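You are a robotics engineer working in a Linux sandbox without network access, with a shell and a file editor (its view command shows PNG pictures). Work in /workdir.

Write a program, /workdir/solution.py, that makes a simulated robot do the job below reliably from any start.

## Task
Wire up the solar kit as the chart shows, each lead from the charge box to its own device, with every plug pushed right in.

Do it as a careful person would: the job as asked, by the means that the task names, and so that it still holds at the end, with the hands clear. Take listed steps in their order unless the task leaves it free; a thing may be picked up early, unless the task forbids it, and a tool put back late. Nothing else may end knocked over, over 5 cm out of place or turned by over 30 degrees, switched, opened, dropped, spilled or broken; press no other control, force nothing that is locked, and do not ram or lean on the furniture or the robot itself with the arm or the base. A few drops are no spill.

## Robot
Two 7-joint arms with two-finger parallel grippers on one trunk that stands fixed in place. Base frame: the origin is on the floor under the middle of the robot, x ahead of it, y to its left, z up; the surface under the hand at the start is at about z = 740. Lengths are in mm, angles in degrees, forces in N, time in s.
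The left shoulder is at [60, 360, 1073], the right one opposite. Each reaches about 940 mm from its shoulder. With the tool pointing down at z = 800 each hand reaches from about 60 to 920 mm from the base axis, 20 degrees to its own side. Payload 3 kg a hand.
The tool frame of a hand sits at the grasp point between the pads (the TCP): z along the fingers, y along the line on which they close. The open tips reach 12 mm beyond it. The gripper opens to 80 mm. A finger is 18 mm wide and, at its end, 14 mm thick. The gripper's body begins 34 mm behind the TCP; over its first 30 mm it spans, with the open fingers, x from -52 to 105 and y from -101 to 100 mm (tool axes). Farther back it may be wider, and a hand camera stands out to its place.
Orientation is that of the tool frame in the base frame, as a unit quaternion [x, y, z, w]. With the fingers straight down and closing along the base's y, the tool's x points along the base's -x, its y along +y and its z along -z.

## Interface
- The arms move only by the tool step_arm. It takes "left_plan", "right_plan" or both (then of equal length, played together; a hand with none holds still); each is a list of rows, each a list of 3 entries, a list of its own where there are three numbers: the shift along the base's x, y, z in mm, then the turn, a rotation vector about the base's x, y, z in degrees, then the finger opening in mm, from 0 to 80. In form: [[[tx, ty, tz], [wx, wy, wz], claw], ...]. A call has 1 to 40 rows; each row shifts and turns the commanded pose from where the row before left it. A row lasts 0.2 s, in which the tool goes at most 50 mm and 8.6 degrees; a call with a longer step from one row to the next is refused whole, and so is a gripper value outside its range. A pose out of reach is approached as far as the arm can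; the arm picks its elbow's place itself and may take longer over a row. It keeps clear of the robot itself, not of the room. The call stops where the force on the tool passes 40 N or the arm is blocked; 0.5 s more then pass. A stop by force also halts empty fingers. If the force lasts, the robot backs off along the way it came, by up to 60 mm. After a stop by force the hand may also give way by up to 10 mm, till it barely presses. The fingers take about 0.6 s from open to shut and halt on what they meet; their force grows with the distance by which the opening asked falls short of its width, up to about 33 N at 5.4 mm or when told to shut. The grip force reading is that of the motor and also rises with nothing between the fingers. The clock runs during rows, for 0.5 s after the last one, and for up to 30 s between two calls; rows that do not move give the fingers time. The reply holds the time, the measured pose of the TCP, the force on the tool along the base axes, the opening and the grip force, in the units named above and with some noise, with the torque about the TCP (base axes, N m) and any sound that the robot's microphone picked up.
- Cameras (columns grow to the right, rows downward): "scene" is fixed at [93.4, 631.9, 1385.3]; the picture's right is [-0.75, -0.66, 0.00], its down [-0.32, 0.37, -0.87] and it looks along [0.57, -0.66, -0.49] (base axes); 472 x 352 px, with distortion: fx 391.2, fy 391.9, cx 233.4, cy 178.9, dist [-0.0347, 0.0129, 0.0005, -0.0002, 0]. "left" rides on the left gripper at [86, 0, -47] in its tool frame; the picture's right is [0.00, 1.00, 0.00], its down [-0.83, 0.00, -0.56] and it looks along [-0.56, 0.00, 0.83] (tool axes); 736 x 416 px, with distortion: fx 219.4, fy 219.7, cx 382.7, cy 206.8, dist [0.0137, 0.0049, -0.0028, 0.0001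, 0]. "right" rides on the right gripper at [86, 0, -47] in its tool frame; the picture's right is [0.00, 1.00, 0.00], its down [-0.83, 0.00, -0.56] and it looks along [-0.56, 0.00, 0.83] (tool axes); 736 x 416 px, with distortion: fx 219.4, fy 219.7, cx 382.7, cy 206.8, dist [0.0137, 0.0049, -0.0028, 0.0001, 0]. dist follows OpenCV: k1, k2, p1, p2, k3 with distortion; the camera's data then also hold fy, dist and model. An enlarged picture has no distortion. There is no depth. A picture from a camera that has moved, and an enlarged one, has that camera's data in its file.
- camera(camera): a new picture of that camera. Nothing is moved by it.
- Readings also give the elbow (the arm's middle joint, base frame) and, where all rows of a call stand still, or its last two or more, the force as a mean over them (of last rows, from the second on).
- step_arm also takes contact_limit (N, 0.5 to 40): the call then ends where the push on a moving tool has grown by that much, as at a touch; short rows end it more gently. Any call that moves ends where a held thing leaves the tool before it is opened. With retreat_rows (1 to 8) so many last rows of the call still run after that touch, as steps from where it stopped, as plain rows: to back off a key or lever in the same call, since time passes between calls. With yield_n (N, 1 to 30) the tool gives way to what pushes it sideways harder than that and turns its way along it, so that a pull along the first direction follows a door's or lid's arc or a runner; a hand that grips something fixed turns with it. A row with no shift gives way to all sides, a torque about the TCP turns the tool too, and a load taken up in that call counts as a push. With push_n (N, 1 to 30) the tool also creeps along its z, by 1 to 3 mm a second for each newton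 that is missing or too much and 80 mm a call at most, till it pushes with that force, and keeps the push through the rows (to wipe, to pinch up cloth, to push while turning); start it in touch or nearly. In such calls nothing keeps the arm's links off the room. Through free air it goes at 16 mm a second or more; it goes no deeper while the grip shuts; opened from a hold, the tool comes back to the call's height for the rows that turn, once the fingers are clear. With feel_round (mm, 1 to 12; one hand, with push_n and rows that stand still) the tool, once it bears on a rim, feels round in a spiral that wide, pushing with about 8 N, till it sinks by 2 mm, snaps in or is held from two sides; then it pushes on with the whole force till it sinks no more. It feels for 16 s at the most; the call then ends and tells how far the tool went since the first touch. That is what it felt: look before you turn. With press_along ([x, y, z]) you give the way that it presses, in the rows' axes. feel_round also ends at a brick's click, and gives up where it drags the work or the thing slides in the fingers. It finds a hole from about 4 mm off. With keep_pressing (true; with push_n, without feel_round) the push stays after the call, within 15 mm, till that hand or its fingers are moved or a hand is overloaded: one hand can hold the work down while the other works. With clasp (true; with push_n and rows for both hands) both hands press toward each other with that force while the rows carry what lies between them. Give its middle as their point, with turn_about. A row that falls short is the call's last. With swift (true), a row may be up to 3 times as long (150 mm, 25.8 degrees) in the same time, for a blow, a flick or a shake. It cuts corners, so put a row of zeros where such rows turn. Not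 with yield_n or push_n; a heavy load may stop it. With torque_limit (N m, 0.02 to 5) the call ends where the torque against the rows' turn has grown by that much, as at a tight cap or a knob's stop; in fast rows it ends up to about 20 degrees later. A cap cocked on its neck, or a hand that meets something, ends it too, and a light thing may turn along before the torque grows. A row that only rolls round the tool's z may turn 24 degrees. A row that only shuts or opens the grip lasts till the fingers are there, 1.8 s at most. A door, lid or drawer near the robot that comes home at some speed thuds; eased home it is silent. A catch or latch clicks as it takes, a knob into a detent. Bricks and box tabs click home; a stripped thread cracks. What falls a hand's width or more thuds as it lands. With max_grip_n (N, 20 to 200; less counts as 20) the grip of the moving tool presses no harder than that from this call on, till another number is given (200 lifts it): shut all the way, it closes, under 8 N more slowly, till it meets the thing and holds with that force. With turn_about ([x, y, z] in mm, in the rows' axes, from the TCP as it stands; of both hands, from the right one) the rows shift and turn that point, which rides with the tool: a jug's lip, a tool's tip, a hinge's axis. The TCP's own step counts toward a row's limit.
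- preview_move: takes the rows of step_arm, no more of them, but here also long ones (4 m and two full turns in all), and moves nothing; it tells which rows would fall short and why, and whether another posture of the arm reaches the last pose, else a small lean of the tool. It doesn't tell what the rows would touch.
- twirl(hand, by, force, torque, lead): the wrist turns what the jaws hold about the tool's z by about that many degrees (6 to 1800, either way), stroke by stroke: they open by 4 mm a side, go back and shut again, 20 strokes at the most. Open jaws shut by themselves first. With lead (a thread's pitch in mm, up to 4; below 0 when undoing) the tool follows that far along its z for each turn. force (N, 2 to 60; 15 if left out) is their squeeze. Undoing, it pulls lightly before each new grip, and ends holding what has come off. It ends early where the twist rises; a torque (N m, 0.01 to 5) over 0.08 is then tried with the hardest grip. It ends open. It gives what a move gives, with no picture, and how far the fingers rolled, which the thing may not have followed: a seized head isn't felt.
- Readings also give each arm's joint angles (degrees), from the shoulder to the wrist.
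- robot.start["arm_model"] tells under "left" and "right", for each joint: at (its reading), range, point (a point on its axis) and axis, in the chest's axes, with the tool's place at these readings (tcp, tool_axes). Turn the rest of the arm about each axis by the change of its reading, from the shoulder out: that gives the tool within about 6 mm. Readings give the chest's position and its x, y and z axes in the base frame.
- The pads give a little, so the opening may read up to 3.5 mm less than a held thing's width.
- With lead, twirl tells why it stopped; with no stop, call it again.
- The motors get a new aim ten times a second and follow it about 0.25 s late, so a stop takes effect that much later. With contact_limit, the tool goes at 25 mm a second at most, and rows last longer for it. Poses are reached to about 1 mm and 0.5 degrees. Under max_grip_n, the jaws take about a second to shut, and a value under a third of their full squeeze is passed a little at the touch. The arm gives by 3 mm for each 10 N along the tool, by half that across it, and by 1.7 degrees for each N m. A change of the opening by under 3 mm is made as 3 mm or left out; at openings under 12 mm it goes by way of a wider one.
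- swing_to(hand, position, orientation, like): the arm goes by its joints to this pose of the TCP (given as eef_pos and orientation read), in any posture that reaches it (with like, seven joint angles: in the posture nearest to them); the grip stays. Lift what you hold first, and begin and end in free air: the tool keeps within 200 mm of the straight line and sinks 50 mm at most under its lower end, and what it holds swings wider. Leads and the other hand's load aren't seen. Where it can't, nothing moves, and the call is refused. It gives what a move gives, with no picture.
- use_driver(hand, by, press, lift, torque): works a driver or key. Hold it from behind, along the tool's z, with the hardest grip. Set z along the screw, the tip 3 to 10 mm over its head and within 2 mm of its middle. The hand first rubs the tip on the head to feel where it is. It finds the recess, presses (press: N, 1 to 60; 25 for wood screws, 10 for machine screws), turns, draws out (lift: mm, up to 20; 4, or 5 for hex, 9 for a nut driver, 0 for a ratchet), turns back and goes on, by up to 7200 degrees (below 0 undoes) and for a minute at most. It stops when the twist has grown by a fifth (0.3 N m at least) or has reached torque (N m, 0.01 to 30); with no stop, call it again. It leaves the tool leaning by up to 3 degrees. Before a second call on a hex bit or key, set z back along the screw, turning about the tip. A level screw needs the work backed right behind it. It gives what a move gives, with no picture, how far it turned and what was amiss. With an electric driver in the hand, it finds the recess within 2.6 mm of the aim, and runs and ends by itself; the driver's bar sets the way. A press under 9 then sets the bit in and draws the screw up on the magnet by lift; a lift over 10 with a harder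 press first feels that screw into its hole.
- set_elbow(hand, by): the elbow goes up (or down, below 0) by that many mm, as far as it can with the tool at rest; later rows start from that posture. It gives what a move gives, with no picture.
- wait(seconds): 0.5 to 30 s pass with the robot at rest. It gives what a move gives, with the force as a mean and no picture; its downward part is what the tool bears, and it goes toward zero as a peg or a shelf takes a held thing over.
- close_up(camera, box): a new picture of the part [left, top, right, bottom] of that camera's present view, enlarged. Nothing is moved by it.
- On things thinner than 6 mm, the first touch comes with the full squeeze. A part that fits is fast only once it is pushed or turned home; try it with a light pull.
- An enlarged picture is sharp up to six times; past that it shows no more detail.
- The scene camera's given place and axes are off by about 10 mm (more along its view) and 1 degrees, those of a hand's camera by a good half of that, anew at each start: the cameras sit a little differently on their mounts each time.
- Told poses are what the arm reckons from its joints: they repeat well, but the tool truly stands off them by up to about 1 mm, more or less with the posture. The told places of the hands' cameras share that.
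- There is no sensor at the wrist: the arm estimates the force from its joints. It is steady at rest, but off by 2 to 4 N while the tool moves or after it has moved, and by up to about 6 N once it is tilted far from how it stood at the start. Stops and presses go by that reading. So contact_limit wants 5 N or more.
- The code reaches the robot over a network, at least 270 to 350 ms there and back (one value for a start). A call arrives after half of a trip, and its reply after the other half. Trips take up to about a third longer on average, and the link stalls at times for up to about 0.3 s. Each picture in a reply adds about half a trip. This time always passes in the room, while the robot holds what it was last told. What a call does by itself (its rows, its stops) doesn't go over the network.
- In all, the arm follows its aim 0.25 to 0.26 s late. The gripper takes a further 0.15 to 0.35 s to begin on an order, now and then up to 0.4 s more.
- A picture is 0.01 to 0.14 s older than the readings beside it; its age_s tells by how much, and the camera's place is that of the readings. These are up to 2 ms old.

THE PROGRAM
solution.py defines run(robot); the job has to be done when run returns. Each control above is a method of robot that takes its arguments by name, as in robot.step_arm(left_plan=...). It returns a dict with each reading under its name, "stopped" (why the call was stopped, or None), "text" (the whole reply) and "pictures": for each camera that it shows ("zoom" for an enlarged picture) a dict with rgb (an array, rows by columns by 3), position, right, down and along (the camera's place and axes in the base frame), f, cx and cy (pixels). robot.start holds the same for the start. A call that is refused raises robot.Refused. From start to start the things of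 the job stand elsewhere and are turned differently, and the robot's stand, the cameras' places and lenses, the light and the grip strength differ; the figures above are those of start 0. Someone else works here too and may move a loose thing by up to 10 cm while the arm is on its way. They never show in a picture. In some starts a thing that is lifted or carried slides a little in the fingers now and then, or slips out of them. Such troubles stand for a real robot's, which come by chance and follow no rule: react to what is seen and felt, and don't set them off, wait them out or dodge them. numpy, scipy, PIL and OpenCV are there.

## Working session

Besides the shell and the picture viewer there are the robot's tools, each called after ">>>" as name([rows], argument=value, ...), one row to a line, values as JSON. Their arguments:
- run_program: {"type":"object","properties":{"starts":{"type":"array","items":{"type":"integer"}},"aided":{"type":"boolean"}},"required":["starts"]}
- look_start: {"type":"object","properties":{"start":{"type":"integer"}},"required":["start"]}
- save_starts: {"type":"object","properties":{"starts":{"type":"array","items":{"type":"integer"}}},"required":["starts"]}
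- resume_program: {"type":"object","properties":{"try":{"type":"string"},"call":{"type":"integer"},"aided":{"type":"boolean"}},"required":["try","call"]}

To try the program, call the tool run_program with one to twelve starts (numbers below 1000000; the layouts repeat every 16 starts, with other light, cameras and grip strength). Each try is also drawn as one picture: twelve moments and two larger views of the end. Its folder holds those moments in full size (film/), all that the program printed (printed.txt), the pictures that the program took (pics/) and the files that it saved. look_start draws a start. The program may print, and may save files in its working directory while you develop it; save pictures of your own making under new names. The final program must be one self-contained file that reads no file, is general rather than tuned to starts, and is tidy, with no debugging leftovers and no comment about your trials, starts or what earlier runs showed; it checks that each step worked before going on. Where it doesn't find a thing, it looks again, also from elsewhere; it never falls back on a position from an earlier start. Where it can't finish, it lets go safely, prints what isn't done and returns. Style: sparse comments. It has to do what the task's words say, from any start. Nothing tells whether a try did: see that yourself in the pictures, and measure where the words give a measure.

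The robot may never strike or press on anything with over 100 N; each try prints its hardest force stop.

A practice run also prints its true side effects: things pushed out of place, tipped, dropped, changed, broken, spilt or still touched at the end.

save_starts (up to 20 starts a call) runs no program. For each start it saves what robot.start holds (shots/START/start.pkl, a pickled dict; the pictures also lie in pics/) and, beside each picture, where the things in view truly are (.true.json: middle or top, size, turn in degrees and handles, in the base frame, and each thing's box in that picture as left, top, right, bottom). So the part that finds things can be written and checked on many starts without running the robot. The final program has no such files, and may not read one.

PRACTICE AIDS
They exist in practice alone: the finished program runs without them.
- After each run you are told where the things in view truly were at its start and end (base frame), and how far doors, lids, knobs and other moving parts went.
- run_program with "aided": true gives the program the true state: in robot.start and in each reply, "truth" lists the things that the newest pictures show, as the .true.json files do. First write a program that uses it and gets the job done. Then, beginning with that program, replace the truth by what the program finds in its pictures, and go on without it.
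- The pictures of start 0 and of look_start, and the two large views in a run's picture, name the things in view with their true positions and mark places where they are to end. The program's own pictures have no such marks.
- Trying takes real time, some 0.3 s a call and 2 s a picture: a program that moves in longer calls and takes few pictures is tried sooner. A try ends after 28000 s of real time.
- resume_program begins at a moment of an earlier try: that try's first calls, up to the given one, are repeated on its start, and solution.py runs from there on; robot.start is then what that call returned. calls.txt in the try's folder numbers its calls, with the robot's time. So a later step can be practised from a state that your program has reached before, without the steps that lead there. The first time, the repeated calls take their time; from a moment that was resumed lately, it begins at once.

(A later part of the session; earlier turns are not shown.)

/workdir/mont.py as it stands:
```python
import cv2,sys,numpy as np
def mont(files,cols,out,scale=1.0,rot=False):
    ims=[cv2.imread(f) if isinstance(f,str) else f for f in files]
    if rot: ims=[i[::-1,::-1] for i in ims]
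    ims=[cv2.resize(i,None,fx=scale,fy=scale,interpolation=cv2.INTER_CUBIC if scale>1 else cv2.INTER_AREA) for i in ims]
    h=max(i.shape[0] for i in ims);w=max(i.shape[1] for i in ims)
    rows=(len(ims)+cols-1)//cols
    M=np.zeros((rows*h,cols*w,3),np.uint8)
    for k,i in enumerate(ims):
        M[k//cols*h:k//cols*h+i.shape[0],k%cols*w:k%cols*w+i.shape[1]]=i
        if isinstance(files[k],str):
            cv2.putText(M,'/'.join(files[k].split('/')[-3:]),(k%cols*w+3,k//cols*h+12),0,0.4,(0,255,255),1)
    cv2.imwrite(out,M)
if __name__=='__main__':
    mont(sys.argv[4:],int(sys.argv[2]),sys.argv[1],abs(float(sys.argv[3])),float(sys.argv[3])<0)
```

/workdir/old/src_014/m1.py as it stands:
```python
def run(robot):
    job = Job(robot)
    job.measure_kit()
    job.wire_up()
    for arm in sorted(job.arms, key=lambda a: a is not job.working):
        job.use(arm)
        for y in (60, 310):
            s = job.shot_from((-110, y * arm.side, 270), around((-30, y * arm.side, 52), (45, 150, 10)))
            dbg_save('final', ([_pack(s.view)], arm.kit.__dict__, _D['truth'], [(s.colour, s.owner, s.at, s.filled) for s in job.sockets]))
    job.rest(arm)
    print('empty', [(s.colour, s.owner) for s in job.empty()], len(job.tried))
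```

```bash
cd /workdir && cat src/d_plan.py
```

```text
# ---- ways to get at a plug ----

FINGER = 14.5
HAND_PARTS = [((0, 0, -72), (18, 101, 38)), ((-35, 0, -62), (17, 45, 17)), ((69, 0, -72), (19, 30, 25)),
              ((77, 0, -82), (28, 30, 20)), ((0, 0, -190), (50, 50, 80))]
HAND_CORNERS = np.vstack([around(*part) for part in HAND_PARTS])


def tip_drop(tilt):
    """How far the fingers reach below the TCP."""
    return 12 * np.cos(np.radians(tilt)) + 9 * abs(np.sin(np.radians(tilt)))


def hand_reach(yaw, tilt):
    """How far the hand stands out from the TCP towards the devices."""
    return (HAND_CORNERS @ tool(yaw, tilt)[0]).max()


def hand_gaps(q):
    return np.min([(abs(q - centre) - half).max(-1) for centre, half in HAND_PARTS], 0)


def distances(points, others):
    return cKDTree(others).query(points)[0] if len(others) else np.full(np.shape(points)[:-1], np.inf)


@dataclass(eq=False)
class Socket:
    """The radio is the tallest thing in the row: the hand must lean back further and hold the plug shorter there."""
    colour: str
    owner: str
    at: np.ndarray
    filled: bool = False

    def __post_init__(self):
        self.tilt, self.set_back = (31.0, 11.0) if self.owner == "radio" else (28.0, 8.0)
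        self.plug = Plug(self.colour, [*(self.at - X * 15.5), 0, 0, 0])

    def bars(self, plug):
        """Whether a plug seated here would keep the hand from that loose one."""
        nearest = -hand_reach(plug.yaw, 28) - 4
        poses = [([min(plug.at[0], nearest), plug.at[1], 16], tool(plug.yaw, 28))]
        if plug.at[0] > nearest:
            poses.append((plug.at - heading(plug.yaw) * 10 + (16, 0, 15), tool(0, 30)))
        return any(hand_gaps((self.plug.points() - at) @ R).min() < 7 for at, R in poses)


@dataclass(eq=False)
class Move:
    """A way to get at a plug: where the hand goes down, in the kit's frame, and what it does from there."""
    kind: str
    plug: Plug
    at: np.ndarray
    yaw: float
    tilt: float
    opening: float
    cost: float
    widths: tuple = (0.0, 0.0)
    behind: float = 0.0
    twist: float = 0.0
    arm: Arm = None
    socket: Socket = None
    lane: np.ndarray = None

    def wall_gap(self):
        return -self.at[0] - hand_reach(self.yaw, self.tilt)


class Surroundings:
    """Everything on the table but one plug and the first stretch of its cord."""

    def __init__(self, scene, plug, sockets):
        self.scene, self.plug, self.sockets = scene, plug, sockets
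        self.others = [p for p in scene.plugs if p is not plug]
        seated = [socket.plug for socket in sockets if socket.filled]
        self.solid = np.vstack([p.points() for p in self.others + seated] + [np.zeros((0, 3))])
        own = np.vstack([plug.at - plug.axes[:, 0] * 25, plug.cord[:32]])
        self.cords = np.vstack([points[distances(points[:, :2], own[:, :2]) > 5] if colour == plug.colour else points
                                for colour, points in scene.cords.items()])
        for other in scene.plugs:
            q = (self.cords - other.at) @ other.axes
            glint = (abs(q - (21, 0, 0)) < (7, other.half[1] - 1, 7)).all(1)
            self.cords = self.cords[~glint & ~(abs(q + (0, 0, 4)) < other.half + (1, 0.5, 0)).all(1)]
        drawn_out = Plug(plug.colour, [-122, *plug.pose[1:]])
        self.open_ground = -158 if any(s.filled and s.bars(drawn_out) for s in sockets) else -122

    def hindrance(self, move):
        """A cost for all that the hand would meet or pinch on its way down."""
        R, cost = tool(move.yaw, move.tilt), 0.0
        for points, size, many, weights in ((self.solid, 1.5, 2, (14, 14)), (self.cords, 2.5, 10, (8, 0.6))):
            points = points[(abs(points - move.at) < 135).all(1)]
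            q = (points - move.at - np.array([0, 8, 16, 30, 45])[:, None, None] * Z) @ R
            flare = 0.6 * np.clip(-4 - q[..., 2], 0, 24)
            fingers = np.max([abs(q[..., 0]) - 9, abs(q[..., 1]) - move.opening / 2 - FINGER - flare, q[..., 2] - 12], 0)
            for gaps, weight in zip((fingers, hand_gaps(q)), weights):
                cost += weight * np.tanh(ramp(gaps.min(0), size, size - 3).sum() / many)
        return cost

    def crossed(self, start, end):
        """Whether a cord lies across this stretch of the plug's length."""
        q = (self.cords - self.plug.at) @ self.plug.axes
        return np.sum((q[:, 0] > start) & (q[:, 0] < end) & (abs(q[:, 1]) < 14) & (q[:, 2] > 3)) > 4

    def in_lane(self):
        """The plugs that lie where this one has to be drawn out, and whether cords lie there."""
        x, y, _ = self.plug.at - heading(self.plug.yaw) * 8
        cords = (abs(self.cords[:, 1] - y) < 25) & (self.cords[:, 0] > self.open_ground - 26) & (self.cords[:, 0] < x - 8)
        return [p for p in self.others if abs(p.at[1] - y) < 48 and self.open_ground - 26 < p.at[0] < x], cords.sum() > 10

    def takes(self, socket):
        """The grip that plugs in: by the rear of the body, with the hand leaning back from the socket."""
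        plug, width = self.plug, 2 * self.plug.half[1]
        tilt = min(socket.tilt - plug.sag, 34)
        at = plug.at - heading(plug.yaw) * socket.set_back
        at[2] = tip_drop(tilt) + 1.0 + max(plug.raised + socket.set_back * np.sin(np.radians(plug.sag)), 0)
        askew = ramp(abs(plug.sag), 5, 14) * 6 + ramp(plug.raised, 2, 9) * 4
        for slack, cost in ((9, 0.0), (5, 0.6)):
            yield Move("plug in", plug, at, plug.yaw, tilt, width + slack, cost + askew,
                       (width - 2.5, width + 1), socket.set_back, socket=socket)

    def holds(self):
        """Grips that will do to lay the plug elsewhere: by its body, sleeve or tip, or by its cord."""
        plug, width = self.plug, 2 * self.plug.half[1]
        spots = []
        for along, size, cost in ((0, width, 0.0), (-8, width, 0.1), (8, width, 0.3), (-27.5, 9, 0.8), (27.5, 12, 2.0)):
            point = plug.at + plug.axes[:, 0] * along
            for floor, high in ((max(point[2] - 6, 1.0), 0.0), (max(point[2] - 3, 5.2), 0.5)):
                spots += [(point, plug.yaw, floor, size + slack, -along, cost + high + tight)
                          for slack, tight in ((10, 0.0), (5, 0.7))]
        for i in range(1, min(len(plug.cord) - 1, 20), 2):
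            way = plug.cord[i - 1] - plug.cord[i + 1]
            floor = max(plug.cord[i, 2] - 8, 0.5)
            spots.append((plug.cord[i], np.degrees(np.arctan2(way[1], way[0])), floor, 14, 30 + 5 * i, 2.5 + 0.25 * i))
        for point, yaw, floor, opening, behind, cost in spots:
            for tilt, twist in ((0, 0), (0, 180)) + ((20, 0), (20, 180), (20, 20), (20, -20)) * int(point[0] > -115):
                at = np.array([*point[:2], floor + tip_drop(tilt)]) - heading(yaw + twist) * tilt / 8
                skewed = twist % 180 != 0
                yield Move("lay aside", plug, at, yaw + twist, tilt, opening + 7 * skewed,
                           cost + tilt / 40 + 0.3 * (twist == 180) + skewed, (0.8, width + 5), behind, twist)

    def rakes(self):
        """Shut fingers go down behind a plug that lies too near the devices for a grip, and draw it out."""
        plug, points = self.plug, self.plug.points()
        for along, cost in ((-8, 0.0), (0, 0.3), (-16, 0.3), (10, 1.0)):
            point = plug.at + plug.axes[:, 0] * along
            far_side = points[abs(points[:, 1] - point[1]) < FINGER + 2, 0].max()
            for tilt in (18, 30, 35):
                heel = np.array([9, 0, 12]) @ tool(0, tilt)[0]
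                wanted = far_side - heel + 6 * np.tan(np.radians(tilt)) + 2.5
                at = np.array([min(wanted, -hand_reach(0, tilt) - 3), point[1], max(point[2] + 0.5, 6.5) + tip_drop(tilt)])
                short = wanted - at[0]
                yield Move("draw out", plug, at, 0.0, tilt, 0.0, 1.0 + cost + tilt / 60 + 0.03 * short ** 2)

    def resting_places(self, move, next_arm):
        """Poses (x, y, yaw) on open ground from which the next arm can take the plug, the best first."""
        plug = self.plug
        low = np.maximum(self.scene.middle - 0.9 * self.scene.half, (55 - TABLE_DEPTH, 65 - TABLE_HALF_WIDTH))
        high = np.minimum(self.scene.middle + 0.9 * self.scene.half, (-145, TABLE_HALF_WIDTH - 65))
        x, y, yaw = np.mgrid[high[0]:low[0]:-12, low[1]:high[1]:12, -120:121:15].reshape(3, -1)
        places, ways = np.c_[x, y], np.c_[np.cos(np.radians(yaw)), np.sin(np.radians(yaw))]
        fast = [s.at for s in self.sockets if s.filled and s.colour == plug.colour]
        cost = sum(weight * ramp(distances(places + ways * along, points[:, :2]), clear, 5) ** 1.5
                   for along, points, clear, weight in ((-4, self.solid, 46, 30), (-4, self.cords, 38, 10),
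                                                        (-55, self.solid, 28, 4), (-105, self.solid, 45, 4),
                                                        (-35, self.cords[self.cords[:, 2] > 25], 110, 8)))
        cord = plug.cord[:40]
        anchor = cord[-1, :2] + (cord[-1, :2] - cord[-4, :2]) / 3 * (40 - len(cord))
        pull = places - ways * 80 - anchor
        stretch = np.linalg.norm(pull, axis=1) - 145
        before, after = (np.degrees(np.arctan2(way[..., 1], way[..., 0])) for way in (plug.at[:2] - anchor, pull))
        bend = plug.yaw + wrap(before - plug.yaw) + wrap(after - before) - yaw
        cost += 3 * ramp(stretch, 0, -120) + 3 * ramp(stretch, 60, 260) + (bend / 110) ** 2
        trail = anchor + pull * np.linspace(0, 1, 12)[:, None, None]
        for other in self.others:
            cost += 1.5 * ramp(np.linalg.norm(trail - other.at[:2], axis=2).min(0), 45, 15)
        for end in fast:
            cost += 20 * ramp(np.linalg.norm(places - ways * 80 - end[:2], axis=1), 380, 480)
        way_there = np.linalg.norm(places - plug.at[:2], axis=1)
        cost += way_there / 150 + 3 * ramp(way_there + abs(wrap(yaw - plug.yaw)), 50, 20)
        hands, arm = places - ways * move.behind, move.arm
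        cost += 10 * ramp(x - 80 * ways[:, 0], 40 - TABLE_DEPTH, -TABLE_DEPTH)
        cost += arm.strain(np.c_[hands, 0 * x], yaw + move.twist, move.tilt)
        cost += 20 * (abs(arm.unwound(yaw + move.twist) - arm.unwound(move.yaw) - yaw + plug.yaw) > 180)
        cost += next_arm.strain(np.c_[places, 0 * x], yaw + 0.3 * bend + 12 * next_arm.side)
        return np.c_[x, y, yaw][np.argsort(cost)]
```

```bash
cd /workdir && cat src/e_hands.py
```

```text
# ---- the handling ----

TURNING_LINE = -145.0
TOUCH = 8.0
HOIST_HEIGHT = 615.0


def route(arm, at, yaw, tilt, height):
    """Poses that lead to the given height before a place. All turning is done well away from the devices."""
    here, yaw, tilt = arm.place, arm.unwound(yaw), min(tilt, 18)
    start = np.array([min(here[0], TURNING_LINE), here[1], here[2]])
    end = np.array([min(at[0], TURNING_LINE), at[1], height])
    return [(arm.kit.base(start), arm.axes), arm.pose((start + end) / 2, (arm.yaw + yaw) / 2, (arm.tilt + tilt) / 2),
            arm.pose(end, yaw, tilt)]


def way_to(move):
    arm = move.arm
    stand_off = X * max(15 - move.wall_gap(), 0)
    poses = [arm.pose(move.at + lift, move.yaw, move.tilt) for lift in (Z * 62 - stand_off, Z * 24 - stand_off, Z * 18, 0)]
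    return route(arm, move.at, move.yaw, move.tilt, 115) + poses


def reach(arm, *poses, **options):
    if arm.go(*poses, **options) or not arm.is_at(*poses[-1]):
        raise Trouble(f"the {arm.name} hand was held up on its way")


def go_down(move, may_stop_short):
    arm, poses = move.arm, way_to(move)
    arm.opening = float(move.opening)
    reach(arm, *poses[:3], settle=1)
    reach(arm, *poses[3:5], step=22, spin=4, settle=2)
    arm.go(*poses[5:], step=3.5, contact_limit=TOUCH)
    if np.linalg.norm(arm.at - poses[-1][0]) > may_stop_short:
        raise Trouble("something lies under the fingers")


def check_grip(move):
    if not move.widths[0] <= move.arm.read("grip_width") <= move.widths[1]:
        raise Trouble(f"the {move.plug.colour} plug is not in the fingers as it should be")


def pick_up(move, near, height):
    """Grips the plug, slides it out from under any cord and lifts it. Returns its tip in the tool's frame."""
    arm, plug = move.arm, move.plug
    go_down(move, 3.0 if move.socket else 5.5)
    arm.grip(0)
    try:
        check_grip(move)
    except Trouble:
        arm.grip(move.opening)
        raise
    tip = plug.at + heading(plug.yaw) * 25
    tip[2] = plug.half[2] + plug.raised - 25 * np.sin(np.radians(plug.sag))
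    tip = (tip - (arm.place + move.at) / 2) @ tool(move.yaw, move.tilt) * (1, 0, 1)
    stations = [arm.place + Z * 3]
    if near.crossed(-min(move.behind, 30), 27):
        stations.append(stations[0] - heading(plug.yaw) * 45 + Z * 3)
    elif move.behind < 0 and near.crossed(-20, -move.behind):
        stations.append(stations[0] + heading(plug.yaw) * 45 + Z * 3)
    stations[-1][0] = min(stations[-1][0], max(stations[0][0], TURNING_LINE))
    stations.append([*stations[-1][:2], height])
    reach(arm, *(arm.pose(p, move.yaw, move.tilt) for p in stations), step=14)
    check_grip(move)
    return tip


def carry(move, at, yaw, height, guarded):
    """Once other leads are fast a cord can snag, so the hand then goes slowly and stops at a pull."""
    options = {"contact_limit": TOUCH + 2} if guarded else {}
    reach(move.arm, *route(move.arm, at, yaw, move.tilt, height), step=18, spin=6, **options)
    check_grip(move)


def carrying_height(move):
    return 62 + 0.6 * max(move.behind - 30, 0)


def way_down(move, place):
    """The plug comes in nose first, so that its cord trails straight and does not turn it back."""
    way, floor = heading(place[2]), tip_drop(move.tilt) + 1.5
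    at = np.array([*place[:2], floor if move.behind > 45 else max(move.at[2] - move.plug.raised + 0.7, floor)])
    at -= way * move.behind
    return [[*(at - way * 65)[:2], carrying_height(move)], at - way * 20 + Z * 18, at + Z * 10, at]


def lay_down(move, places, guarded):
    arm = move.arm
    for place in places[:400:40]:
        stations, yaw = way_down(move, place), place[2] + move.twist
        poses = [arm.pose(p, yaw, move.tilt) for p in stations]
        if arm.reaches(*route(arm, stations[0], yaw, move.tilt, stations[0][2]), *poses):
            dbg('place', place)  #DBG
            carry(move, stations[0], yaw, stations[0][2], guarded)
            arm.go(*poses[1:], contact_limit=TOUCH)
            arm.grip(arm.read("grip_width") + 9)
            return
    raise Trouble("no place to lay the plug down")


def way_to_lane(move):
    """Stations (x, y, z, yaw, tilt) that hoist a lead clear of the table and pay it out along a lane, free plug first."""
    arm = move.arm
    start, end = move.lane if move.twist == 180 else move.lane[::-1]
    yaw = np.degrees(np.arctan2(end[1] - start[1], end[0] - start[0]))
    above = [min(move.at[0], TURNING_LINE), move.at[1], HOIST_HEIGHT]
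    apex = arm.kit.local(arm.within_reach(*arm.pose(above, 0, 0))[0])
    first, last = arm.unwound(move.yaw), arm.unwound(yaw + move.twist)
    return np.array([[*above[:2], carrying_height(move), first, move.tilt], [*apex, first, 0], [*start, HOIST_HEIGHT, last, 0]]
                    + [[*at, last, move.tilt] for at in way_down(move, [*end, yaw])])


def eased(arm, start, end, rows):
    """Poses from one station to the next that gather and lose speed gently, so that a hanging lead does not swing."""
    shares = (1 - np.cos(np.linspace(0, np.pi, rows + 1)[1:, None])) / 2
    return [arm.pose(station[:3], *station[3:]) for station in start + (end - start) * shares]


def can_be_made(move):
    poses = way_to(move)
    if move.kind == "lay out":
        stations = way_to_lane(move)
        poses += [pose for start, end in zip(stations, stations[1:]) for pose in eased(move.arm, start, end, 2)]
    return move.arm.reaches(*poses)


def lay_out(move):
    arm, stations = move.arm, way_to_lane(move)
    reach(arm, arm.pose(stations[0, :3], *stations[0, 3:]), step=14)
    for start, end, rows in zip(stations, stations[1:], (30, 30, 38)):
        reach(arm, *eased(arm, start, end, rows))
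        dbg_cam(arm, 'hoist') if end[2] > 300 else None; dbg_true('hoist', arm, move.plug.colour)  #DBG
        check_grip(move)
    arm.go(*(arm.pose(station[:3], *station[3:]) for station in stations[4:]), contact_limit=TOUCH)
    arm.grip(arm.read("grip_width") + 9)


def draw_out(move, near):
    arm = move.arm
    go_down(move, 9.0)
    goal = np.array([min(near.open_ground + 14, move.at[0] - 40), move.at[1], move.at[2] - tip_drop(move.tilt) + tip_drop(15)])
    reach(arm, arm.pose(move.at - X * 12, 0, move.tilt), arm.pose(goal, 0, 15), step=5, contact_limit=TOUCH + 4)
    arm.go(arm.pose(goal + (6, 0, 12), 0, 15), step=14)


def push_home(arm, rim, tip):
    """Pushes until the plug snaps in, rocking it a little if it binds in the socket."""
    ahead = arm.kit.axes[:, 0].tolist()
    if "snap" not in arm.heard:
        arm.play(arm.still(7), push_n=24, press_along=ahead)
    rocking = [[(sign * shift).tolist(), (sign * twist).tolist(), 0.0] for shift, twist in ((-0.6 * Z, -Y), (0.5 * Y, Z))
               for sign in (1, 1, 0, -1, -1, -1, 0, 1)]
    if "snap" not in arm.heard and arm.place[0] > rim + 3.5:
        arm.play(arm.still(4) + rocking, push_n=30, press_along=ahead, turn_about=(arm.axes @ tip).tolist())
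    return "snap" in arm.heard


def plug_in(move, tip):
    arm, socket = move.arm, move.socket
    tilt = max(move.tilt + move.plug.sag, socket.tilt - 1) + 1
    at_rim = socket.at - tool(0, tilt) @ tip

    def pose(ahead, up=0):
        return arm.pose(at_rim + (ahead, 0, up), 0, tilt)

    reach(arm, pose(-45, 24), pose(-18), step=18, spin=4, settle=2)
    dbg_held(move)  #DBG
    for spiral in (0, 4, 8):
        check_grip(move)
        arm.heard = ""
        if not arm.go(pose(-4), step=4, contact_limit=TOUCH, settle=1):
            arm.go(pose(9 if spiral == 0 else -1.5), step=1.5, contact_limit=6)
        dbg('depth', arm.place[0] - at_rim[0]); dbg_tip(move)  #DBG
        if spiral:
            arm.play(arm.still(10), push_n=22, press_along=arm.kit.axes[:, 0].tolist(), feel_round=spiral)
            dbg_tip(move)  #DBG
        if push_home(arm, at_rim[0], tip):
            socket.filled = True
            arm.grip(move.widths[1] + 7)
            dbg('seated', spiral, arm.place - at_rim); dbg_tip(move)  #DBG
            return
        dbg('not seated', arm.place - at_rim); dbg_tip(move)  #DBG
        arm.go((arm.kit.base([min(arm.place[0] - 8, at_rim[0] - 6), *arm.place[1:]]), arm.axes), step=3)
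    reach(arm, pose(-45, 24), step=10)
```

```bash
cd /workdir && cat src/f_job.py src/z_dbg.py src/m1.py; cat build.sh sub.py
```

```text
# ---- the job ----

MIDDLE = (-185, 0)
SEARCH = [MIDDLE, (-370, 0)] + [(x, y * side) for x, y in ((-185, 300), (-370, 280), (-185, 540), (-370, 540)) for side in (1, -1)]
LANES = np.array([[(-440, 60), (-430, 635)], [(-360, 60), (-330, 635)], [(-275, 60), (-230, 635)]], float)


class Job:
    def __init__(self, robot):
        self.robot = robot
        readings = dict(robot.start)
        self.arms = [Arm(robot, name, readings) for name in ("left", "right")]
        self.working, self.moves_left = None, MOST_MOVES
        self.sockets, self.tried, self.laid_out = [], [], []
        self.last_seen = {colour: [] for colour in CHART}

    def use(self, arm):
        if self.working not in (arm, None):
            self.working.rest()
        self.working = arm

    def clear_hand(self):
        """Sets down whatever is still held, opens, and lifts the hand away from the table and the devices."""
        arm = self.working
        if arm is None or arm.kit is None:
            return
        if arm.opening == 0 and arm.read("grip_width") > 0.8:
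            x, y, z = arm.place
            low = np.array([min(x, -110), y, tip_drop(arm.tilt) + 4])
            arm.go((arm.kit.base([*low[:2], z]), arm.axes), step=5, contact_limit=TOUCH + 4)
            arm.go((arm.kit.base([*arm.place[:2], low[2]]), arm.axes), step=5, contact_limit=TOUCH)
            arm.grip(arm.read("grip_width") + 10)
        if arm.place[2] < 150:
            x, y, z = arm.kit.local(arm.at - arm.axes[:, 2] * 20 * (arm.axes[0, 2] > 0))
            stations = [x, y, z], [x - 3, y, max(z + 15, 75)], [min(x, TURNING_LINE), y, 170]
            arm.go(*((arm.kit.base(p), arm.axes) for p in stations), step=24)

    def first_sight_of_box(self):
        ahead = np.array([750.0, 0.0, 790.0])
        for arm in self.arms:
            middle = find_box(View(arm.lens, arm.mount_error), ahead, 0, (100, 200, 40))
            if middle is not None:
                return middle
        for y in (0, 200, -200):
            arm = self.arms[y < 0]
            self.arms[y >= 0].rest()
            arm.go(([480, y, 1020], tool(0, 5)))
            middle = find_box(arm.look(around(ahead + Y * y, (120, 320, 60))), ahead + Y * y, 0, (140, 200, 40))
            if middle is not None:
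                return middle
        raise Trouble("the charge box was not found")

    def measure_kit(self):
        middle = self.first_sight_of_box()
        self.working, devices = self.arms[0], {}
        for arm in self.arms[::-1]:
            self.use(arm)
            arm.kit = calibrate(arm, middle)
            arm.raise_elbow()
            devices.update(find_devices(arm, arm.kit, 220))
        for arm in self.arms:
            if len(devices) < len(CHART):
                self.use(arm)
                devices = {**find_devices(arm, arm.kit, 270), **devices}
        for colour, y in BOX_SOCKETS.items():
            if colour in devices:
                self.sockets += [Socket(colour, "charge box", np.array([0, y, SOCKET_HEIGHT])),
                                 Socket(colour, CHART[colour], devices[colour])]

    def empty(self, colour=None):
        return [s for s in self.sockets if not s.filled and colour in (None, s.colour)]

    def arm_for(self, colour):
        """The arm on the side of this lead's device."""
        return self.arms[int([s for s in self.sockets if s.colour == colour][-1].at[1] < 0)]

    def shot_from(self, eye, points):
        """A shot from this place of the camera, with the fingers just out of the way of the points."""
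        arm = self.working
        arm.opening = 80.0
        camera = arm.mount_at + arm.mount_axes @ arm.mount_error[:3]
        tilt = np.degrees(np.arctan2(points[:, 0].max() - eye[0], eye[2] - 30) - np.arctan2(camera[0] - 9, 12 - camera[2]))
        R = tool(arm.kit.yaw, tilt)
        goal, R = arm.within_reach(arm.kit.base(eye) - R @ camera, R)
        arm.go(((arm.at + goal) / 2, tool(arm.kit.yaw + arm.yaw / 2, (arm.tilt + tilt) / 2)), (goal, R), step=48, spin=8.4)
        arm.raise_elbow()
        return Shot(arm.look(arm.kit.base(points)), arm.kit)

    def survey(self, place):
        """The scene round a place. Away from the devices the hand can come lower and see a smaller part better."""
        middle = np.clip(place, (-385, -540), (MIDDLE[0], 540)).astype(float)
        scale, side = np.interp(middle[0], (-275, MIDDLE[0]), (0.7, 1.0)), self.working.side
        half = np.array([185, 280]) * scale
        eyes = [*middle, 0] + scale * np.array([(5, 120 * side, 340), (-95, -140 * side, 330), (-215, 40 * side, 320)])
        shots = [self.shot_from(eye, around([*middle, 10], [*half, 10])) for eye in eyes]
        scene = Scene(shots, middle, half, {colour: len(self.empty(colour)) for colour in CHART})
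        for colour, places in self.last_seen.items():
            found = [plug.at[:2] for plug in scene.plugs if plug.colour == colour]
            places[:] = (found + [p for p in places if (abs(p - middle) > half).any()])[:2]
        dbg_scene(self, scene)  #DBG
        return scene

    def priced(self, near, moves, arms, extra):
        """The cheapest of these moves for these arms, with what hinders them added to their cost."""
        priced = []
        for move in sorted(moves, key=lambda m: m.cost):
            if move.wall_gap() < 2.5 or sum(m.cost < move.cost + extra for m in priced) > 3:
                continue
            cost = move.cost + extra + near.hindrance(move)
            cost += 2.5 * sum(kind == move.kind and np.linalg.norm(at - move.at) < 10 for kind, at in self.tried)
            for arm in arms:
                strain = arm.strain(move.at, move.yaw, move.tilt) + (arm.strain(move.socket.at - X * 25, 0) if move.socket else 0)
                priced.append(replace(move, arm=arm, cost=cost + strain + 0.5 * (arm is not self.working)))
        return priced

    def ways_to_lay_out(self, near):
        """The leads that lie farthest from the devices go first, each to the outermost lane that is free."""
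        arm = self.arm_for(near.plug.colour)
        lane = LANES[sum(self.arm_for(colour) is arm for colour in self.laid_out) % len(LANES)] * (1, arm.side)
        holds = [replace(move, kind="lay out", lane=lane) for move in near.holds() if -10 <= move.behind <= 30]
        return self.priced(near, holds, [arm], 0)

    def ways_to_plug_in(self, near):
        socket = min(self.empty(near.plug.colour), key=lambda s: abs(s.at[1] - 0.7 * near.plug.at[1]))
        return self.priced(near, near.takes(socket), self.arms, 0)

    def options(self, scene, colours, ways):
        """All moves, the best first. A plug is only moved aside to make it or its neighbour easier to take."""
        options, wanted = [], [plug for plug in scene.plugs if plug.colour in colours]
        for plug in scene.plugs:
            if not any(np.linalg.norm(plug.at - p.at) < 60 for p in wanted):
                continue
            near = Surroundings(scene, plug, self.sockets)
            detour = 3.5 if plug in wanted else 8.0
            moves = self.priced(near, near.holds(), self.arms, detour) + (ways(near) if plug in wanted else [])
            if plug.at[0] > near.open_ground + 8:
                plugs, cords = near.in_lane()
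                moves += self.priced(near, near.rakes(), self.arms, detour - 2 + 6 * len(plugs) + 2 * cords)
            options += [(replace(move, cost=move.cost + 4 * ramp(plug.at[0], -320, -120)), near) for move in moves]
        return sorted(options, key=lambda option: option[0].cost)

    def choose(self, options):
        for move, near in options[:10]:
            if move.cost < 30:
                self.use(move.arm)
                self.tried.append((move.kind, move.at))
                dbg('MOVE', move.kind, move.plug.colour, move.arm.name, move.at, 'yaw %.0f tilt %.0f open %.0f behind %.0f cost %.1f' % (move.yaw, move.tilt, move.opening, move.behind, move.cost), move.socket.owner if move.socket else '')  #DBG
                if can_be_made(move):
                    return move, near
        return None

    def carry_out(self, move, near):
        colour, guarded = move.plug.colour, any(s.filled for s in self.sockets)
        if move.kind == "draw out":
            draw_out(move, near)
            return
        tip = pick_up(move, near, 120 if move.socket else carrying_height(move))
        if move.kind == "lay out":
            lay_out(move)
            self.laid_out.append(colour)
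            self.last_seen[colour] = list(move.lane)
            return
        if move.socket:
            carry(move, move.socket.at, 0, 110, guarded)
            plug_in(move, tip)
            if move.socket.filled:
                return
        lay_down(move, near.resting_places(move, self.arm_for(colour)), guarded)

    def make(self, move, near):
        self.moves_left -= 1
        places = self.last_seen[move.plug.colour]
        places[:] = [p for p in places if np.linalg.norm(p - move.plug.at[:2]) > 1]
        try:
            self.carry_out(move, near)
        except (Trouble, self.robot.Refused) as trouble:
            dbg('TROUBLE', trouble)  #DBG
        if not (move.socket and move.socket.filled):
            places.append(move.arm.place[:2])
        self.clear_hand()

    def advance(self, colours, places, ways):
        """Looks for these leads, at the given places first, and makes the best move. Tells whether there was one."""
        for place in places + SEARCH:
            if self.moves_left <= 0:
                break
            if abs(place[1]) > 150:
                self.use(self.arms[int(place[1] < 0)])
            elif len(colours) == 1:
                self.use(self.arm_for(colours[0]))
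            choice = self.choose(self.options(self.survey(place), colours, ways))
            if choice:
                self.make(*choice)
                return True
        return False

    def lay_out_leads(self):
        """Clears the ground before the sockets, so that no wired lead will come to lie on a loose one."""
        while waiting := [colour for colour in CHART if self.empty(colour) and colour not in self.laid_out]:
            if not self.advance(waiting, [MIDDLE] + [p for c in waiting for p in self.last_seen[c]], self.ways_to_lay_out):
                return

    def wire_up(self):
        for colour in [c for c in CHART if c not in self.laid_out] + self.laid_out[::-1]:
            while self.empty(colour):
                if not self.advance([colour], sorted(self.last_seen[colour], key=lambda p: -abs(p[1])), self.ways_to_plug_in):
                    break
import pickle as _pk, time as _tm, re as _re
np.set_printoptions(precision=1, suppress=True, linewidth=200)
cv2.setNumThreads(1)
_D = {'t': 0, 'n': 0, 'truth': None, 'calls': 0}
def dbg(*a):
    with open('dbg.txt', 'a') as f:
        print('%.0f' % _D['t'], *[round(x, 2) if isinstance(x, float) else x for x in a], file=f)
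def dbg_move(arm, reply):
    _D['t'] = reply['t']
    if 'truth' in reply: _D['truth'] = reply['truth']
    R = arm.axes
    extra = ' '.join(l for l in reply['text'].split('\n') if not l.startswith(('t:', 'left_', 'right_', 'chest', 'left joints', 'right joints', 'stops so far')))
    extra = _re.sub(r'; the commanded pose.*', '', extra).replace('the force on the tool changed by as much as was asked', 'TOUCH')
    dbg('  mv', arm.name[0], arm.at if arm.kit is None else arm.place, 'y%.0f t%.1f' % (np.degrees(np.arctan2(-R[0, 1], R[1, 1])), np.degrees(np.arcsin(-R[2, 0]))), 'w', float(arm.read('grip_width')), 'F', arm.read('ft_force').round().astype(int), 'q', arm.read('joint angles').round().astype(int), extra)
def dbg_pic(name, rgb):
    _D['n'] += 1
    cv2.imwrite('d%03d_%s.jpg' % (_D['n'], name), np.clip(rgb, 0, 255).astype(np.uint8)[..., ::-1], [1, 92])
def dbg_save(name, obj):
    _D['n'] += 1
    _pk.dump(obj, open('d%03d_%s.pkl' % (_D['n'], name), 'wb'))
def _pack(v):
    return {**v.__dict__, 'rgb': cv2.imencode('.jpg', v.rgb[..., ::-1], [1, 97, cv2.IMWRITE_JPEG_SAMPLING_FACTOR, cv2.IMWRITE_JPEG_SAMPLING_FACTOR_444])[1].tobytes()}
def dbg_scene(job, scene):
    y = (scene.middle, scene.half)
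    loose = {c: len(job.empty(c)) for c in PAINT}
    dbg_save('survey', ([_pack(s.view) for s in scene.shots], job.working.kit.__dict__, _D['truth'], y, loose, [(s.colour, s.owner, s.at, s.filled) for s in job.sockets], job.tried, job.working.name))
    dbg('SCENE', _D['n'], 'at', '%d,%d' % tuple(scene.middle), 'found %d of %d' % (len(scene.plugs), sum(loose.values())), 'cpu %.0f' % _tm.process_time(), ' '.join('%s(%.0f %.0f %.0f|%.0f)%s' % (p.colour[:3], *p.at, p.yaw, '' if p.score > .55 and p.other > .08 else '?%.2f/%.2f' % (p.score, p.other)) for p in scene.plugs))
def dbg_held(move):
    a = move.arm
    v = a.look(around(a.at - Z * 8, (22, 22, 22)))
    dbg_save('held', ([_pack(v)], a.kit.__dict__, _D['truth'], a.at, a.axes, move.plug.colour, move.behind, move.tilt, move.socket.at))
def dbg_tip(move):
    T = [t for t in _D['truth'] or [] if t['name'] == move.plug.colour + ' plug']
    if T:
        t = min(T, key=lambda t: np.linalg.norm(t['centre'] - move.arm.at))
        dbg('    true plug-socket', move.arm.kit.local(t['centre']) - move.socket.at, 'in hand', t['centre'] - move.arm.at, 'yaw', wrap(t['yaw'] + 90), 'tilt', t['tilt'])
def dbg_true(what, arm, colour):
    dbg('    TRUE', what, ' '.join('(%.0f %.0f %.0f|%.0f t%.0f)' % (*arm.kit.local(t['centre']), wrap(t['yaw'] + 90), t['tilt']) for t in _D['truth'] or [] if t['name'] == colour + ' plug'))
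def dbg_cam(arm, name):
    r = arm.robot.camera(camera='scene'); _D['truth'] = r.get('truth')
    dbg_pic(name, r['pictures']['scene']['rgb'])
def run(robot):
    job = Job(robot)
    job.measure_kit()
    job.lay_out_leads()
    job.wire_up()
    for arm in sorted(job.arms, key=lambda a: a is not job.working):
        job.use(arm)
        for y in (60, 310):
            s = job.shot_from((-110, y * arm.side, 270), around((-30, y * arm.side, 52), (45, 150, 10)))
            dbg_save('final', ([_pack(s.view)], arm.kit.__dict__, _D['truth'], [(s.colour, s.owner, s.at, s.filled) for s in job.sockets]))
    arm.rest()
    print('empty', [(s.colour, s.owner) for s in job.empty()], MOST_MOVES - job.moves_left)
#!/bin/bash
# build.sh MAIN : debug build
cd /workdir; cat src/[a-h]_*.py src/z_dbg.py $1 > solution.py; python3 -m py_compile solution.py
def sub(f,a,b):
    f={'A':'a_core','B':'b_kit','C':'c_sight','D':'d_plan','E':'e_hands','F':'f_job','Z':'z_dbg'}.get(f,f); f=f'/workdir/src/{f}.py'
    s=open(f).read(); assert a in s,(f,a); open(f,'w').write(s.replace(a,b))
```

```bash
cd /workdir && ls && cat brief.py t8.py t16.py t11.py off.py
```

```text
__pycache__
ba0.pkl
ba0.py
brief.py
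build.sh
mon.txt
mont.py
off.py
old
pics
runs
shots
solution.py
src
start0
sub.py
t1.py
t10.py
t11.py
t12.py
t13.py
t14.py
t15.py
t16.py
t17.py
t2.py
t3.py
t4.py
t5.py
t6.py
t7.py
t8.py
t9.py
v
import sys,glob,re
for d in sorted(glob.glob(f'runs/{sys.argv[1]}'),key=lambda d:int(d.split('start')[1])):
    out=[];n=0;prev=''
    for l in open(d+'/dbg.txt'):
        w=l.split()
        if len(w)<2 or w[1]=='mv' and 'passed its' not in l and 'pop' not in l and 'thud' not in l: continue
        if w[1]=='SCENE':
            n=w[2]
            if prev=='SCENE': out.append('@'+w[4])
        elif w[1]=='MOVE':
            m=re.search(r'\[(.*)\] yaw (\S+) tilt (\S+) open (\S+) behind (\S+) cost (\S+) ?(.*)',l); p=[round(float(x)) for x in m[1].split()]
            out.append(f'#{n} {"O" if w[3]=="out" and w[2]=="lay" else w[2][0].upper()} {w[4][:3]} {w[5][0]}({p[0]},{p[1]}|{m[2]})'+(f'b{m[5]}' if w[2]=='lay' else '')+f' c{float(m[6]):.0f} {m[7][:3]}'.rstrip())
        elif w[1]=='place': out.append('>'+','.join(str(round(float(x))) for x in re.search(r'\[(.*)\]',l)[1].split()))
        elif w[1]=='TROUBLE': out.append(f'!!{w[0]}s '+' '.join(w[2:])[:38])
        elif w[1]=='seated': out.append('OK'+w[2])
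        elif w[1]=='not': out.append('no')
        elif w[1]=='NOTE': out.append(' '.join(w[2:]))
        elif 'passed its limit' in l: out.append('FORCE'+re.search(r'limit at (\d+)',l)[1]+f'@{w[0]}s')
        if 'heard: pop' in l: out.append('POP@'+w[0])
        if 'thud' in l: out.append('THUD@'+w[0])
        prev=w[1]
    t=' '.join(out)+' '
    t=re.sub(r'((?:#\d+ L (\w+) \S+ c\d+ >\S+ ){2})(?:#\d+ L \2 \S+ c\d+ >\S+ )+',r'\1... ',t)
    if len(sys.argv)>2: t=re.sub(r'#\d+ P (\w+) \S+ c\d+ \w+ OK0',r'P\1',t); t=re.sub(r'#\d+ O (\w+) \S+ c\d+',r'O\1',t)
    print(d[5:],t,'\n')
from off import *
def load(f):
    V,k,T,y,loose,socks,tried,w=pickle.load(open(f,'rb'))
    V=[mkview(d) for d in V]; kit=mkkit(k)
    y=y if isinstance(y,tuple) else (np.array([-185.,y]),np.array([185.,280]))
    sc=Scene([Shot(v,kit) for v in V],*y,loose); job=fake_job(kit,socks,tried,w)
    return V,kit,T,sc,job
def top(V,kit,i=1,k=1.5):
    img=V[i].plane(kit.base([20,400,3]),-kit.axes[:,1]/k,-kit.axes[:,0]/k,(int(440*k),int(800*k)))[0]
    return bgr(img)
if __name__=='__main__':
    run=sys.argv[1]; fs=[]
    for n in sys.argv[2:]:
        V,kit,T=load_survey(glob.glob(f'runs/{run}*/d{int(n):03d}_survey.pkl')[0])
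        im=top(V,kit,1,.8); cv2.putText(im,n,(5,20),0,.7,(255,255,255),2); cv2.imwrite(f'v/t{n}.png',im); fs.append(im)
    while len(fs)%2: fs.append(fs[0]*0)
    cv2.imwrite('v/tops.png',np.vstack([np.hstack(fs[i:i+2]) for i in range(0,len(fs),2)]))
from t8 import *
# crops of a plug in each shot, with the fitted box
rows=[]
for a in sys.argv[1:]:
    r,s,n,c=a.split(':'); V,kit,T,sc,job=load(glob.glob(f'runs/{r}_start{s}/d{int(n):03d}_survey.pkl')[0])
    p=[p for p in sc.plugs if p.colour==c][0]; print(a,p.pose.round(1),'%.2f'%p.score,[(kit.local(t['centre']).round(1),t['tilt']) for t in T or [] if t['name']==c+' plug' and np.linalg.norm(kit.local(t['centre'])-p.at)<20])
    ims=[]
    for v in V:
        q=v.project(kit.base(p.at)); k=3.0*np.linalg.norm(kit.base(p.at)-v.at)/v.f
        M=np.array([[-k,0,120+k*q[0]],[0,-k,75+k*q[1]]]); im=bgr(cv2.warpAffine(v.rgb,M,(240,150),flags=cv2.INTER_CUBIC)*1.3)
        for w in v.project(kit.base(p.at+around(np.zeros(3),p.half)@p.axes.T)): cv2.circle(im,tuple((M@[*w,1]).round().astype(int).tolist()),1,(255,0,255),-1)
        ims.append(im)
    cv2.putText(ims[0],a,(3,12),0,.4,(255,255,255),1); rows.append(np.hstack(ims))
if len(rows)%2: rows.append(rows[0]*0)
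cv2.imwrite('v/crops.png',np.vstack([np.hstack(rows[i:i+2]) for i in range(0,len(rows),2)]))
from off import *
ims=[]
for a in sys.argv[1:]:
  r,s,n=a.split(':')
  for f in sorted(glob.glob(f'runs/{r}_start{s}/d0{n}_held.pkl')):
    V,k,T,at,axes,col,behind,tilt,sock=pickle.load(open(f,'rb'))
    v=mkview(V[0]); kit=mkkit(k)
    half=body_half(col)
    c=kit.local(at)+[behind,0,half[2]-tip_drop(tilt)-1]
    p=Plug(col,[*c,0,-1,0]); im=bgr(v.rgb*1.3)
    for q in v.project(kit.base(around(c,half))): cv2.circle(im,tuple(q.round().astype(int).tolist()),2,(255,0,255),-1)
    im=cv2.resize(im[::-1,::-1][:,130:-130],None,fx=.67,fy=.67); cv2.putText(im,s+':'+f[-11:-9],(5,20),0,.6,(255,255,255),2); ims.append(im)
while len(ims)%4: ims.append(ims[0]*0)
cv2.imwrite('v/held.png',np.vstack([np.hstack(ims[i:i+4]) for i in range(0,len(ims),4)]))
import glob, pickle, sys, time
def load_src(*names):
    g = {}
    src = ''.join(open(f).read() for f in sorted(glob.glob('/workdir/src/[a-h]_*.py')))
    exec(compile(src, 'src', 'exec'), g)
    g['dbg'] = lambda *a: None
    g['dbg_scene'] = lambda *a: None
    g['dbg_true'] = g['dbg_cam'] = g['dbg_pic'] = g['dbg_save'] = g['dbg_move'] = lambda *a: None
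    return g
G = load_src(); globals().update({k: v for k, v in G.items() if not k.startswith('__')})
np.set_printoptions(precision=2, suppress=True, linewidth=200)
from mont import mont
def mkview(d):
    v = View.__new__(View); v.__dict__.update(d)
    if isinstance(v.rgb,bytes): v.rgb=np.ascontiguousarray(cv2.imdecode(np.frombuffer(v.rgb,np.uint8),1)[...,::-1])
    return v
def mkkit(d):
    return Kit(d['middle'], d['yaw'])
def load_survey(f):
    V, k, T = pickle.load(open(f, 'rb'))[:3]
    return [mkview(d) for d in V], mkkit(k), T
def bgr(a): return np.ascontiguousarray(np.clip(a, 0, 255).astype(np.uint8)[..., ::-1])
def draw_scene(sc, k=2):
    H,W=sc.shape; img=np.full((H,W,3),120,np.float32)
    for c,P in sc.cords.items():
        ij=((P[:,:2]-sc.corner)/sc.CELL).round().astype(int); img[ij[:,0],ij[:,1]]=PAINT[c]
    img=cv2.resize(img,None,fx=k,fy=k,interpolation=cv2.INTER_NEAREST); img=bgr(img)
    px=lambda p: tuple((((np.asarray(p)[:2]-sc.corner)/sc.CELL+.5)*k)[::-1].round().astype(int).tolist())
    for P in sc.cords.values():
        for q in P[P[:,2]>6]: cv2.circle(img,px(q),0,(0,128,255) if q[2]<20 else (255,0,255),-1)
    for p in sc.plugs:
        h=p.half; pts=[p.at+p.axes@q for q in ([-15,-h[1],0],[15,-h[1],0],[25,0,0],[15,h[1],0],[-15,h[1],0])]
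        cv2.polylines(img,[np.array([px(q) for q in pts])],True,(255,0,255),1)
        for q in p.cord[::2]: cv2.circle(img,px(q),1,(255,255,0) if q[2]<6 else (0,128,255),-1)
    return np.ascontiguousarray(img[::-1,::-1])
def errors(sc,kit,T):
    out=[]
    for p in sc.plugs:
        ts=[t for t in T if t['name']==p.colour+' plug']
        if not ts: out.append((p,None)); continue
        t=min(ts,key=lambda t:np.linalg.norm(kit.local(t['centre'])-p.at))
        out.append((p,np.r_[(p.at-kit.local(t['centre']))@turn(Z,p.yaw),wrap(p.yaw+kit.yaw-t['yaw']-90),90-t['tilt']]))
    return out

def fake_job(kit, sockets=None, tried=(), working='left'):
    class R: start=pickle.load(open('/workdir/shots/0/start.pkl','rb'))
    job=Job(R); job.working=job.arms[working=='right']; job.tried=list(tried)
    for a in job.arms: a.kit=kit; a.reaches=lambda *p: True
    for a in job.arms: a.rest=lambda: None
    dev=dict(zip(PAINT,(305,410,200,-195,-425,-305)))
    job.sockets=[Socket(*s) for s in sockets] if sockets else [Socket(c,o,np.array([0,y,52.])) for c in PAINT for o,y in (('charge box',BOX_SOCKETS[c]),(CHART[c],dev[c]))]
    return job
```

```bash
cd /workdir && ls runs | tail -15 && grep -n -B12 -A4 "held up" runs/015_start9/dbg.txt | cut -c1-260 | head -90
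```

```text
014_start6
014_start7
014_start8
015_start0
015_start11
015_start13
015_start14
015_start15
015_start3
015_start4
015_start5
015_start6
015_start7
015_start8
015_start9
38-88 MOVE lay out yellow left [-274.7 -121.3   13. ] yaw 249 tilt 0 open 19 behind 28 cost 2.2 
39-98   mv l [-274.6 -121.4  113.9] y-111 t0.1 w 19.1 F [0 1 0] q [ 19  31  32 115 -25  40 -45] 
40-100   mv l [-275.  -120.6   37.1] y-111 t-0.0 w 19.1 F [0 1 0] q [ 23  40  26 113 -31  33 -41] 
41-102   mv l [-274.9 -121.6   13.1] y-111 t-0.0 w 19.1 F [1 1 1] q [ 25  44  24 112 -32  32 -39] 
42-104   mv l [-274.8 -121.5   13. ] y-111 t-0.0 w 5.5 F [1 1 1] q [ 25  44  24 112 -32  32 -39] 
43-106   mv l [-274.8 -121.    62.1] y-111 t-0.1 w 5.5 F [0 1 0] q [ 22  37  28 114 -29  36 -42] 
44-107   mv l [-275.5 -121.9   62. ] y-111 t-0.0 w 5.5 F [0 1 0] q [ 22  38  28 114 -29  36 -42] 
45-114   mv l [-274.  -119.8  615.4] y-111 t-0.0 w 5.5 F [0 1 1] q [ 26  24  40  47 -17 114 -54] 
46-114     TRUE hoist (-263 -94 610|68 t90) (-316 -182 80|-110 t4)
47-121   mv l [-440.4   59.3  615. ] y-91 t0.3 w 5.5 F [0 0 0] q [  8 -35  26 105  15 107 -57] 
48-121     TRUE hoist (-439 88 610|87 t90) (-403 -14 80|-87 t6)
49-128   mv l [-431.9  417.2  208.4] y-91 t0.0 w 5.5 F [-2  0  1] q [ -75  -99   69  174   70  101 -160] left hand out of reach, approached as far as the arm can: row 26 (row 26: joint 2, 4 at its end (1 is at the shoulder); short by 26.0 mm and 0.0 degrees)
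50:128 TROUBLE the left hand was held up on its way
51-130   mv l [-431.8  416.8  208.4] y-91 t0.1 w 5.5 F [-2  0  1] q [ -75  -99   69  174   70  101 -160] 
52-131   mv l [-429.6  417.5  198.9] y-91 t0.0 w 5.5 F [0 0 0] q [ -75  -99   72  174   72  101 -160] left hand out of reach, approached as far as the arm can: row 3 (row 3: joint 2, 4 at its end (1 is at the shoulder); short by 6.0 mm and 0.0 degrees)
53-133   mv l [-429.8  417.7  198.9] y-91 t0.1 w 15.4 F [0 0 0] q [ -76  -99   72  174   72  101 -160] heard: thud
54-136   mv l [-121.6  119.8  269.4] y0 t-26.8 w 80.0 F [-1  1  0] q [-107  -74   85   85   66  122  -17] 
--
165-360 MOVE lay out white left [-127.7 -147.1   14. ] yaw 292 tilt 0 open 24 behind 0 cost 4.6 
166-366   mv l [-145.9 -147.5  115.9] y-68 t-0.2 w 23.7 F [-1  0 -1] q [-107  -51  142   86   35   56  -43] 
167-368   mv l [-127.6 -147.    38.2] y-68 t0.1 w 23.7 F [ 0  1 -1] q [-110  -62  143   79   42   53  -46] 
168-371   mv l [-127.5 -147.4   13.8] y-68 t0.1 w 23.7 F [0 0 1] q [-111  -64  144   78   43   52  -46] 
169-372   mv l [-127.4 -147.3   13.9] y-68 t0.1 w 13.3 F [0 0 1] q [-111  -64  144   78   43   52  -46] 
170-374   mv l [-128.  -147.4   62.8] y-68 t-0.2 w 13.3 F [ 0  0 -1] q [-108  -60  141   80   42   55  -46] 
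171-376   mv l [-144.4 -147.4   61.6] y-68 t0.1 w 13.3 F [ 0  1 -1] q [-106  -58  140   84   42   54  -46] 
172-383   mv l [-224.6  -71.8  615.6] y-68 t0.1 w 13.3 F [ 1  0 -2] q [-104  -28  121   47   27  115  -35] 
173-383     TRUE hoist (-224 -72 609|113 t90) (-105 -113 89|-60 t12)
174-390   mv l [-440.3   61.1  614.3] y-91 t-0.2 w 13.3 F [ 1 -1  0] q [-76  38 150 105 -19 108 -17] 
175-390     TRUE hoist (-440 61 608|89 t90) (-381 -26 82|-86 t8)
176-396   mv l [-433.8  407.4  238.2] y-91 t0.0 w 13.3 F [1 0 1] q [-145   89  122  173  -58   92  -62] left hand out of reach, approached as far as the arm can: row 24 (row 24: the arm would meet the robot's body; short by 14.0 mm and 0.0 degrees)
177:396 TROUBLE the left hand was held up on its way
178-397   mv l [-433.7  407.4  238.2] y-91 t0.1 w 13.3 F [1 1 1] q [-144   89  122  173  -57   92  -62] 
179-398   mv l [-433.7  407.4  237.5] y-91 t0.1 w 13.3 F [0 1 1] q [-145   89  122  173  -58   92  -62] left hand out of reach, approached as far as the arm can: row 1 (row 1: the arm would meet the robot's body; short by 4.0 mm and 0.0 degrees)
180-399   mv l [-433.7  407.4  237.6] y-91 t0.1 w 13.3 F [0 0 0] q [-145   89  122  173  -58   92  -62] left hand out of reach, approached as far as the arm can: row 1 (row 1: the arm would meet the robot's body; short by 5.0 mm and 0.0 degrees)
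181-401   mv l [-433.7  407.4  237.6] y-91 t0.1 w 23.2 F [0 0 1] q [-145   89  122  173  -58   92  -62] heard: thud
```

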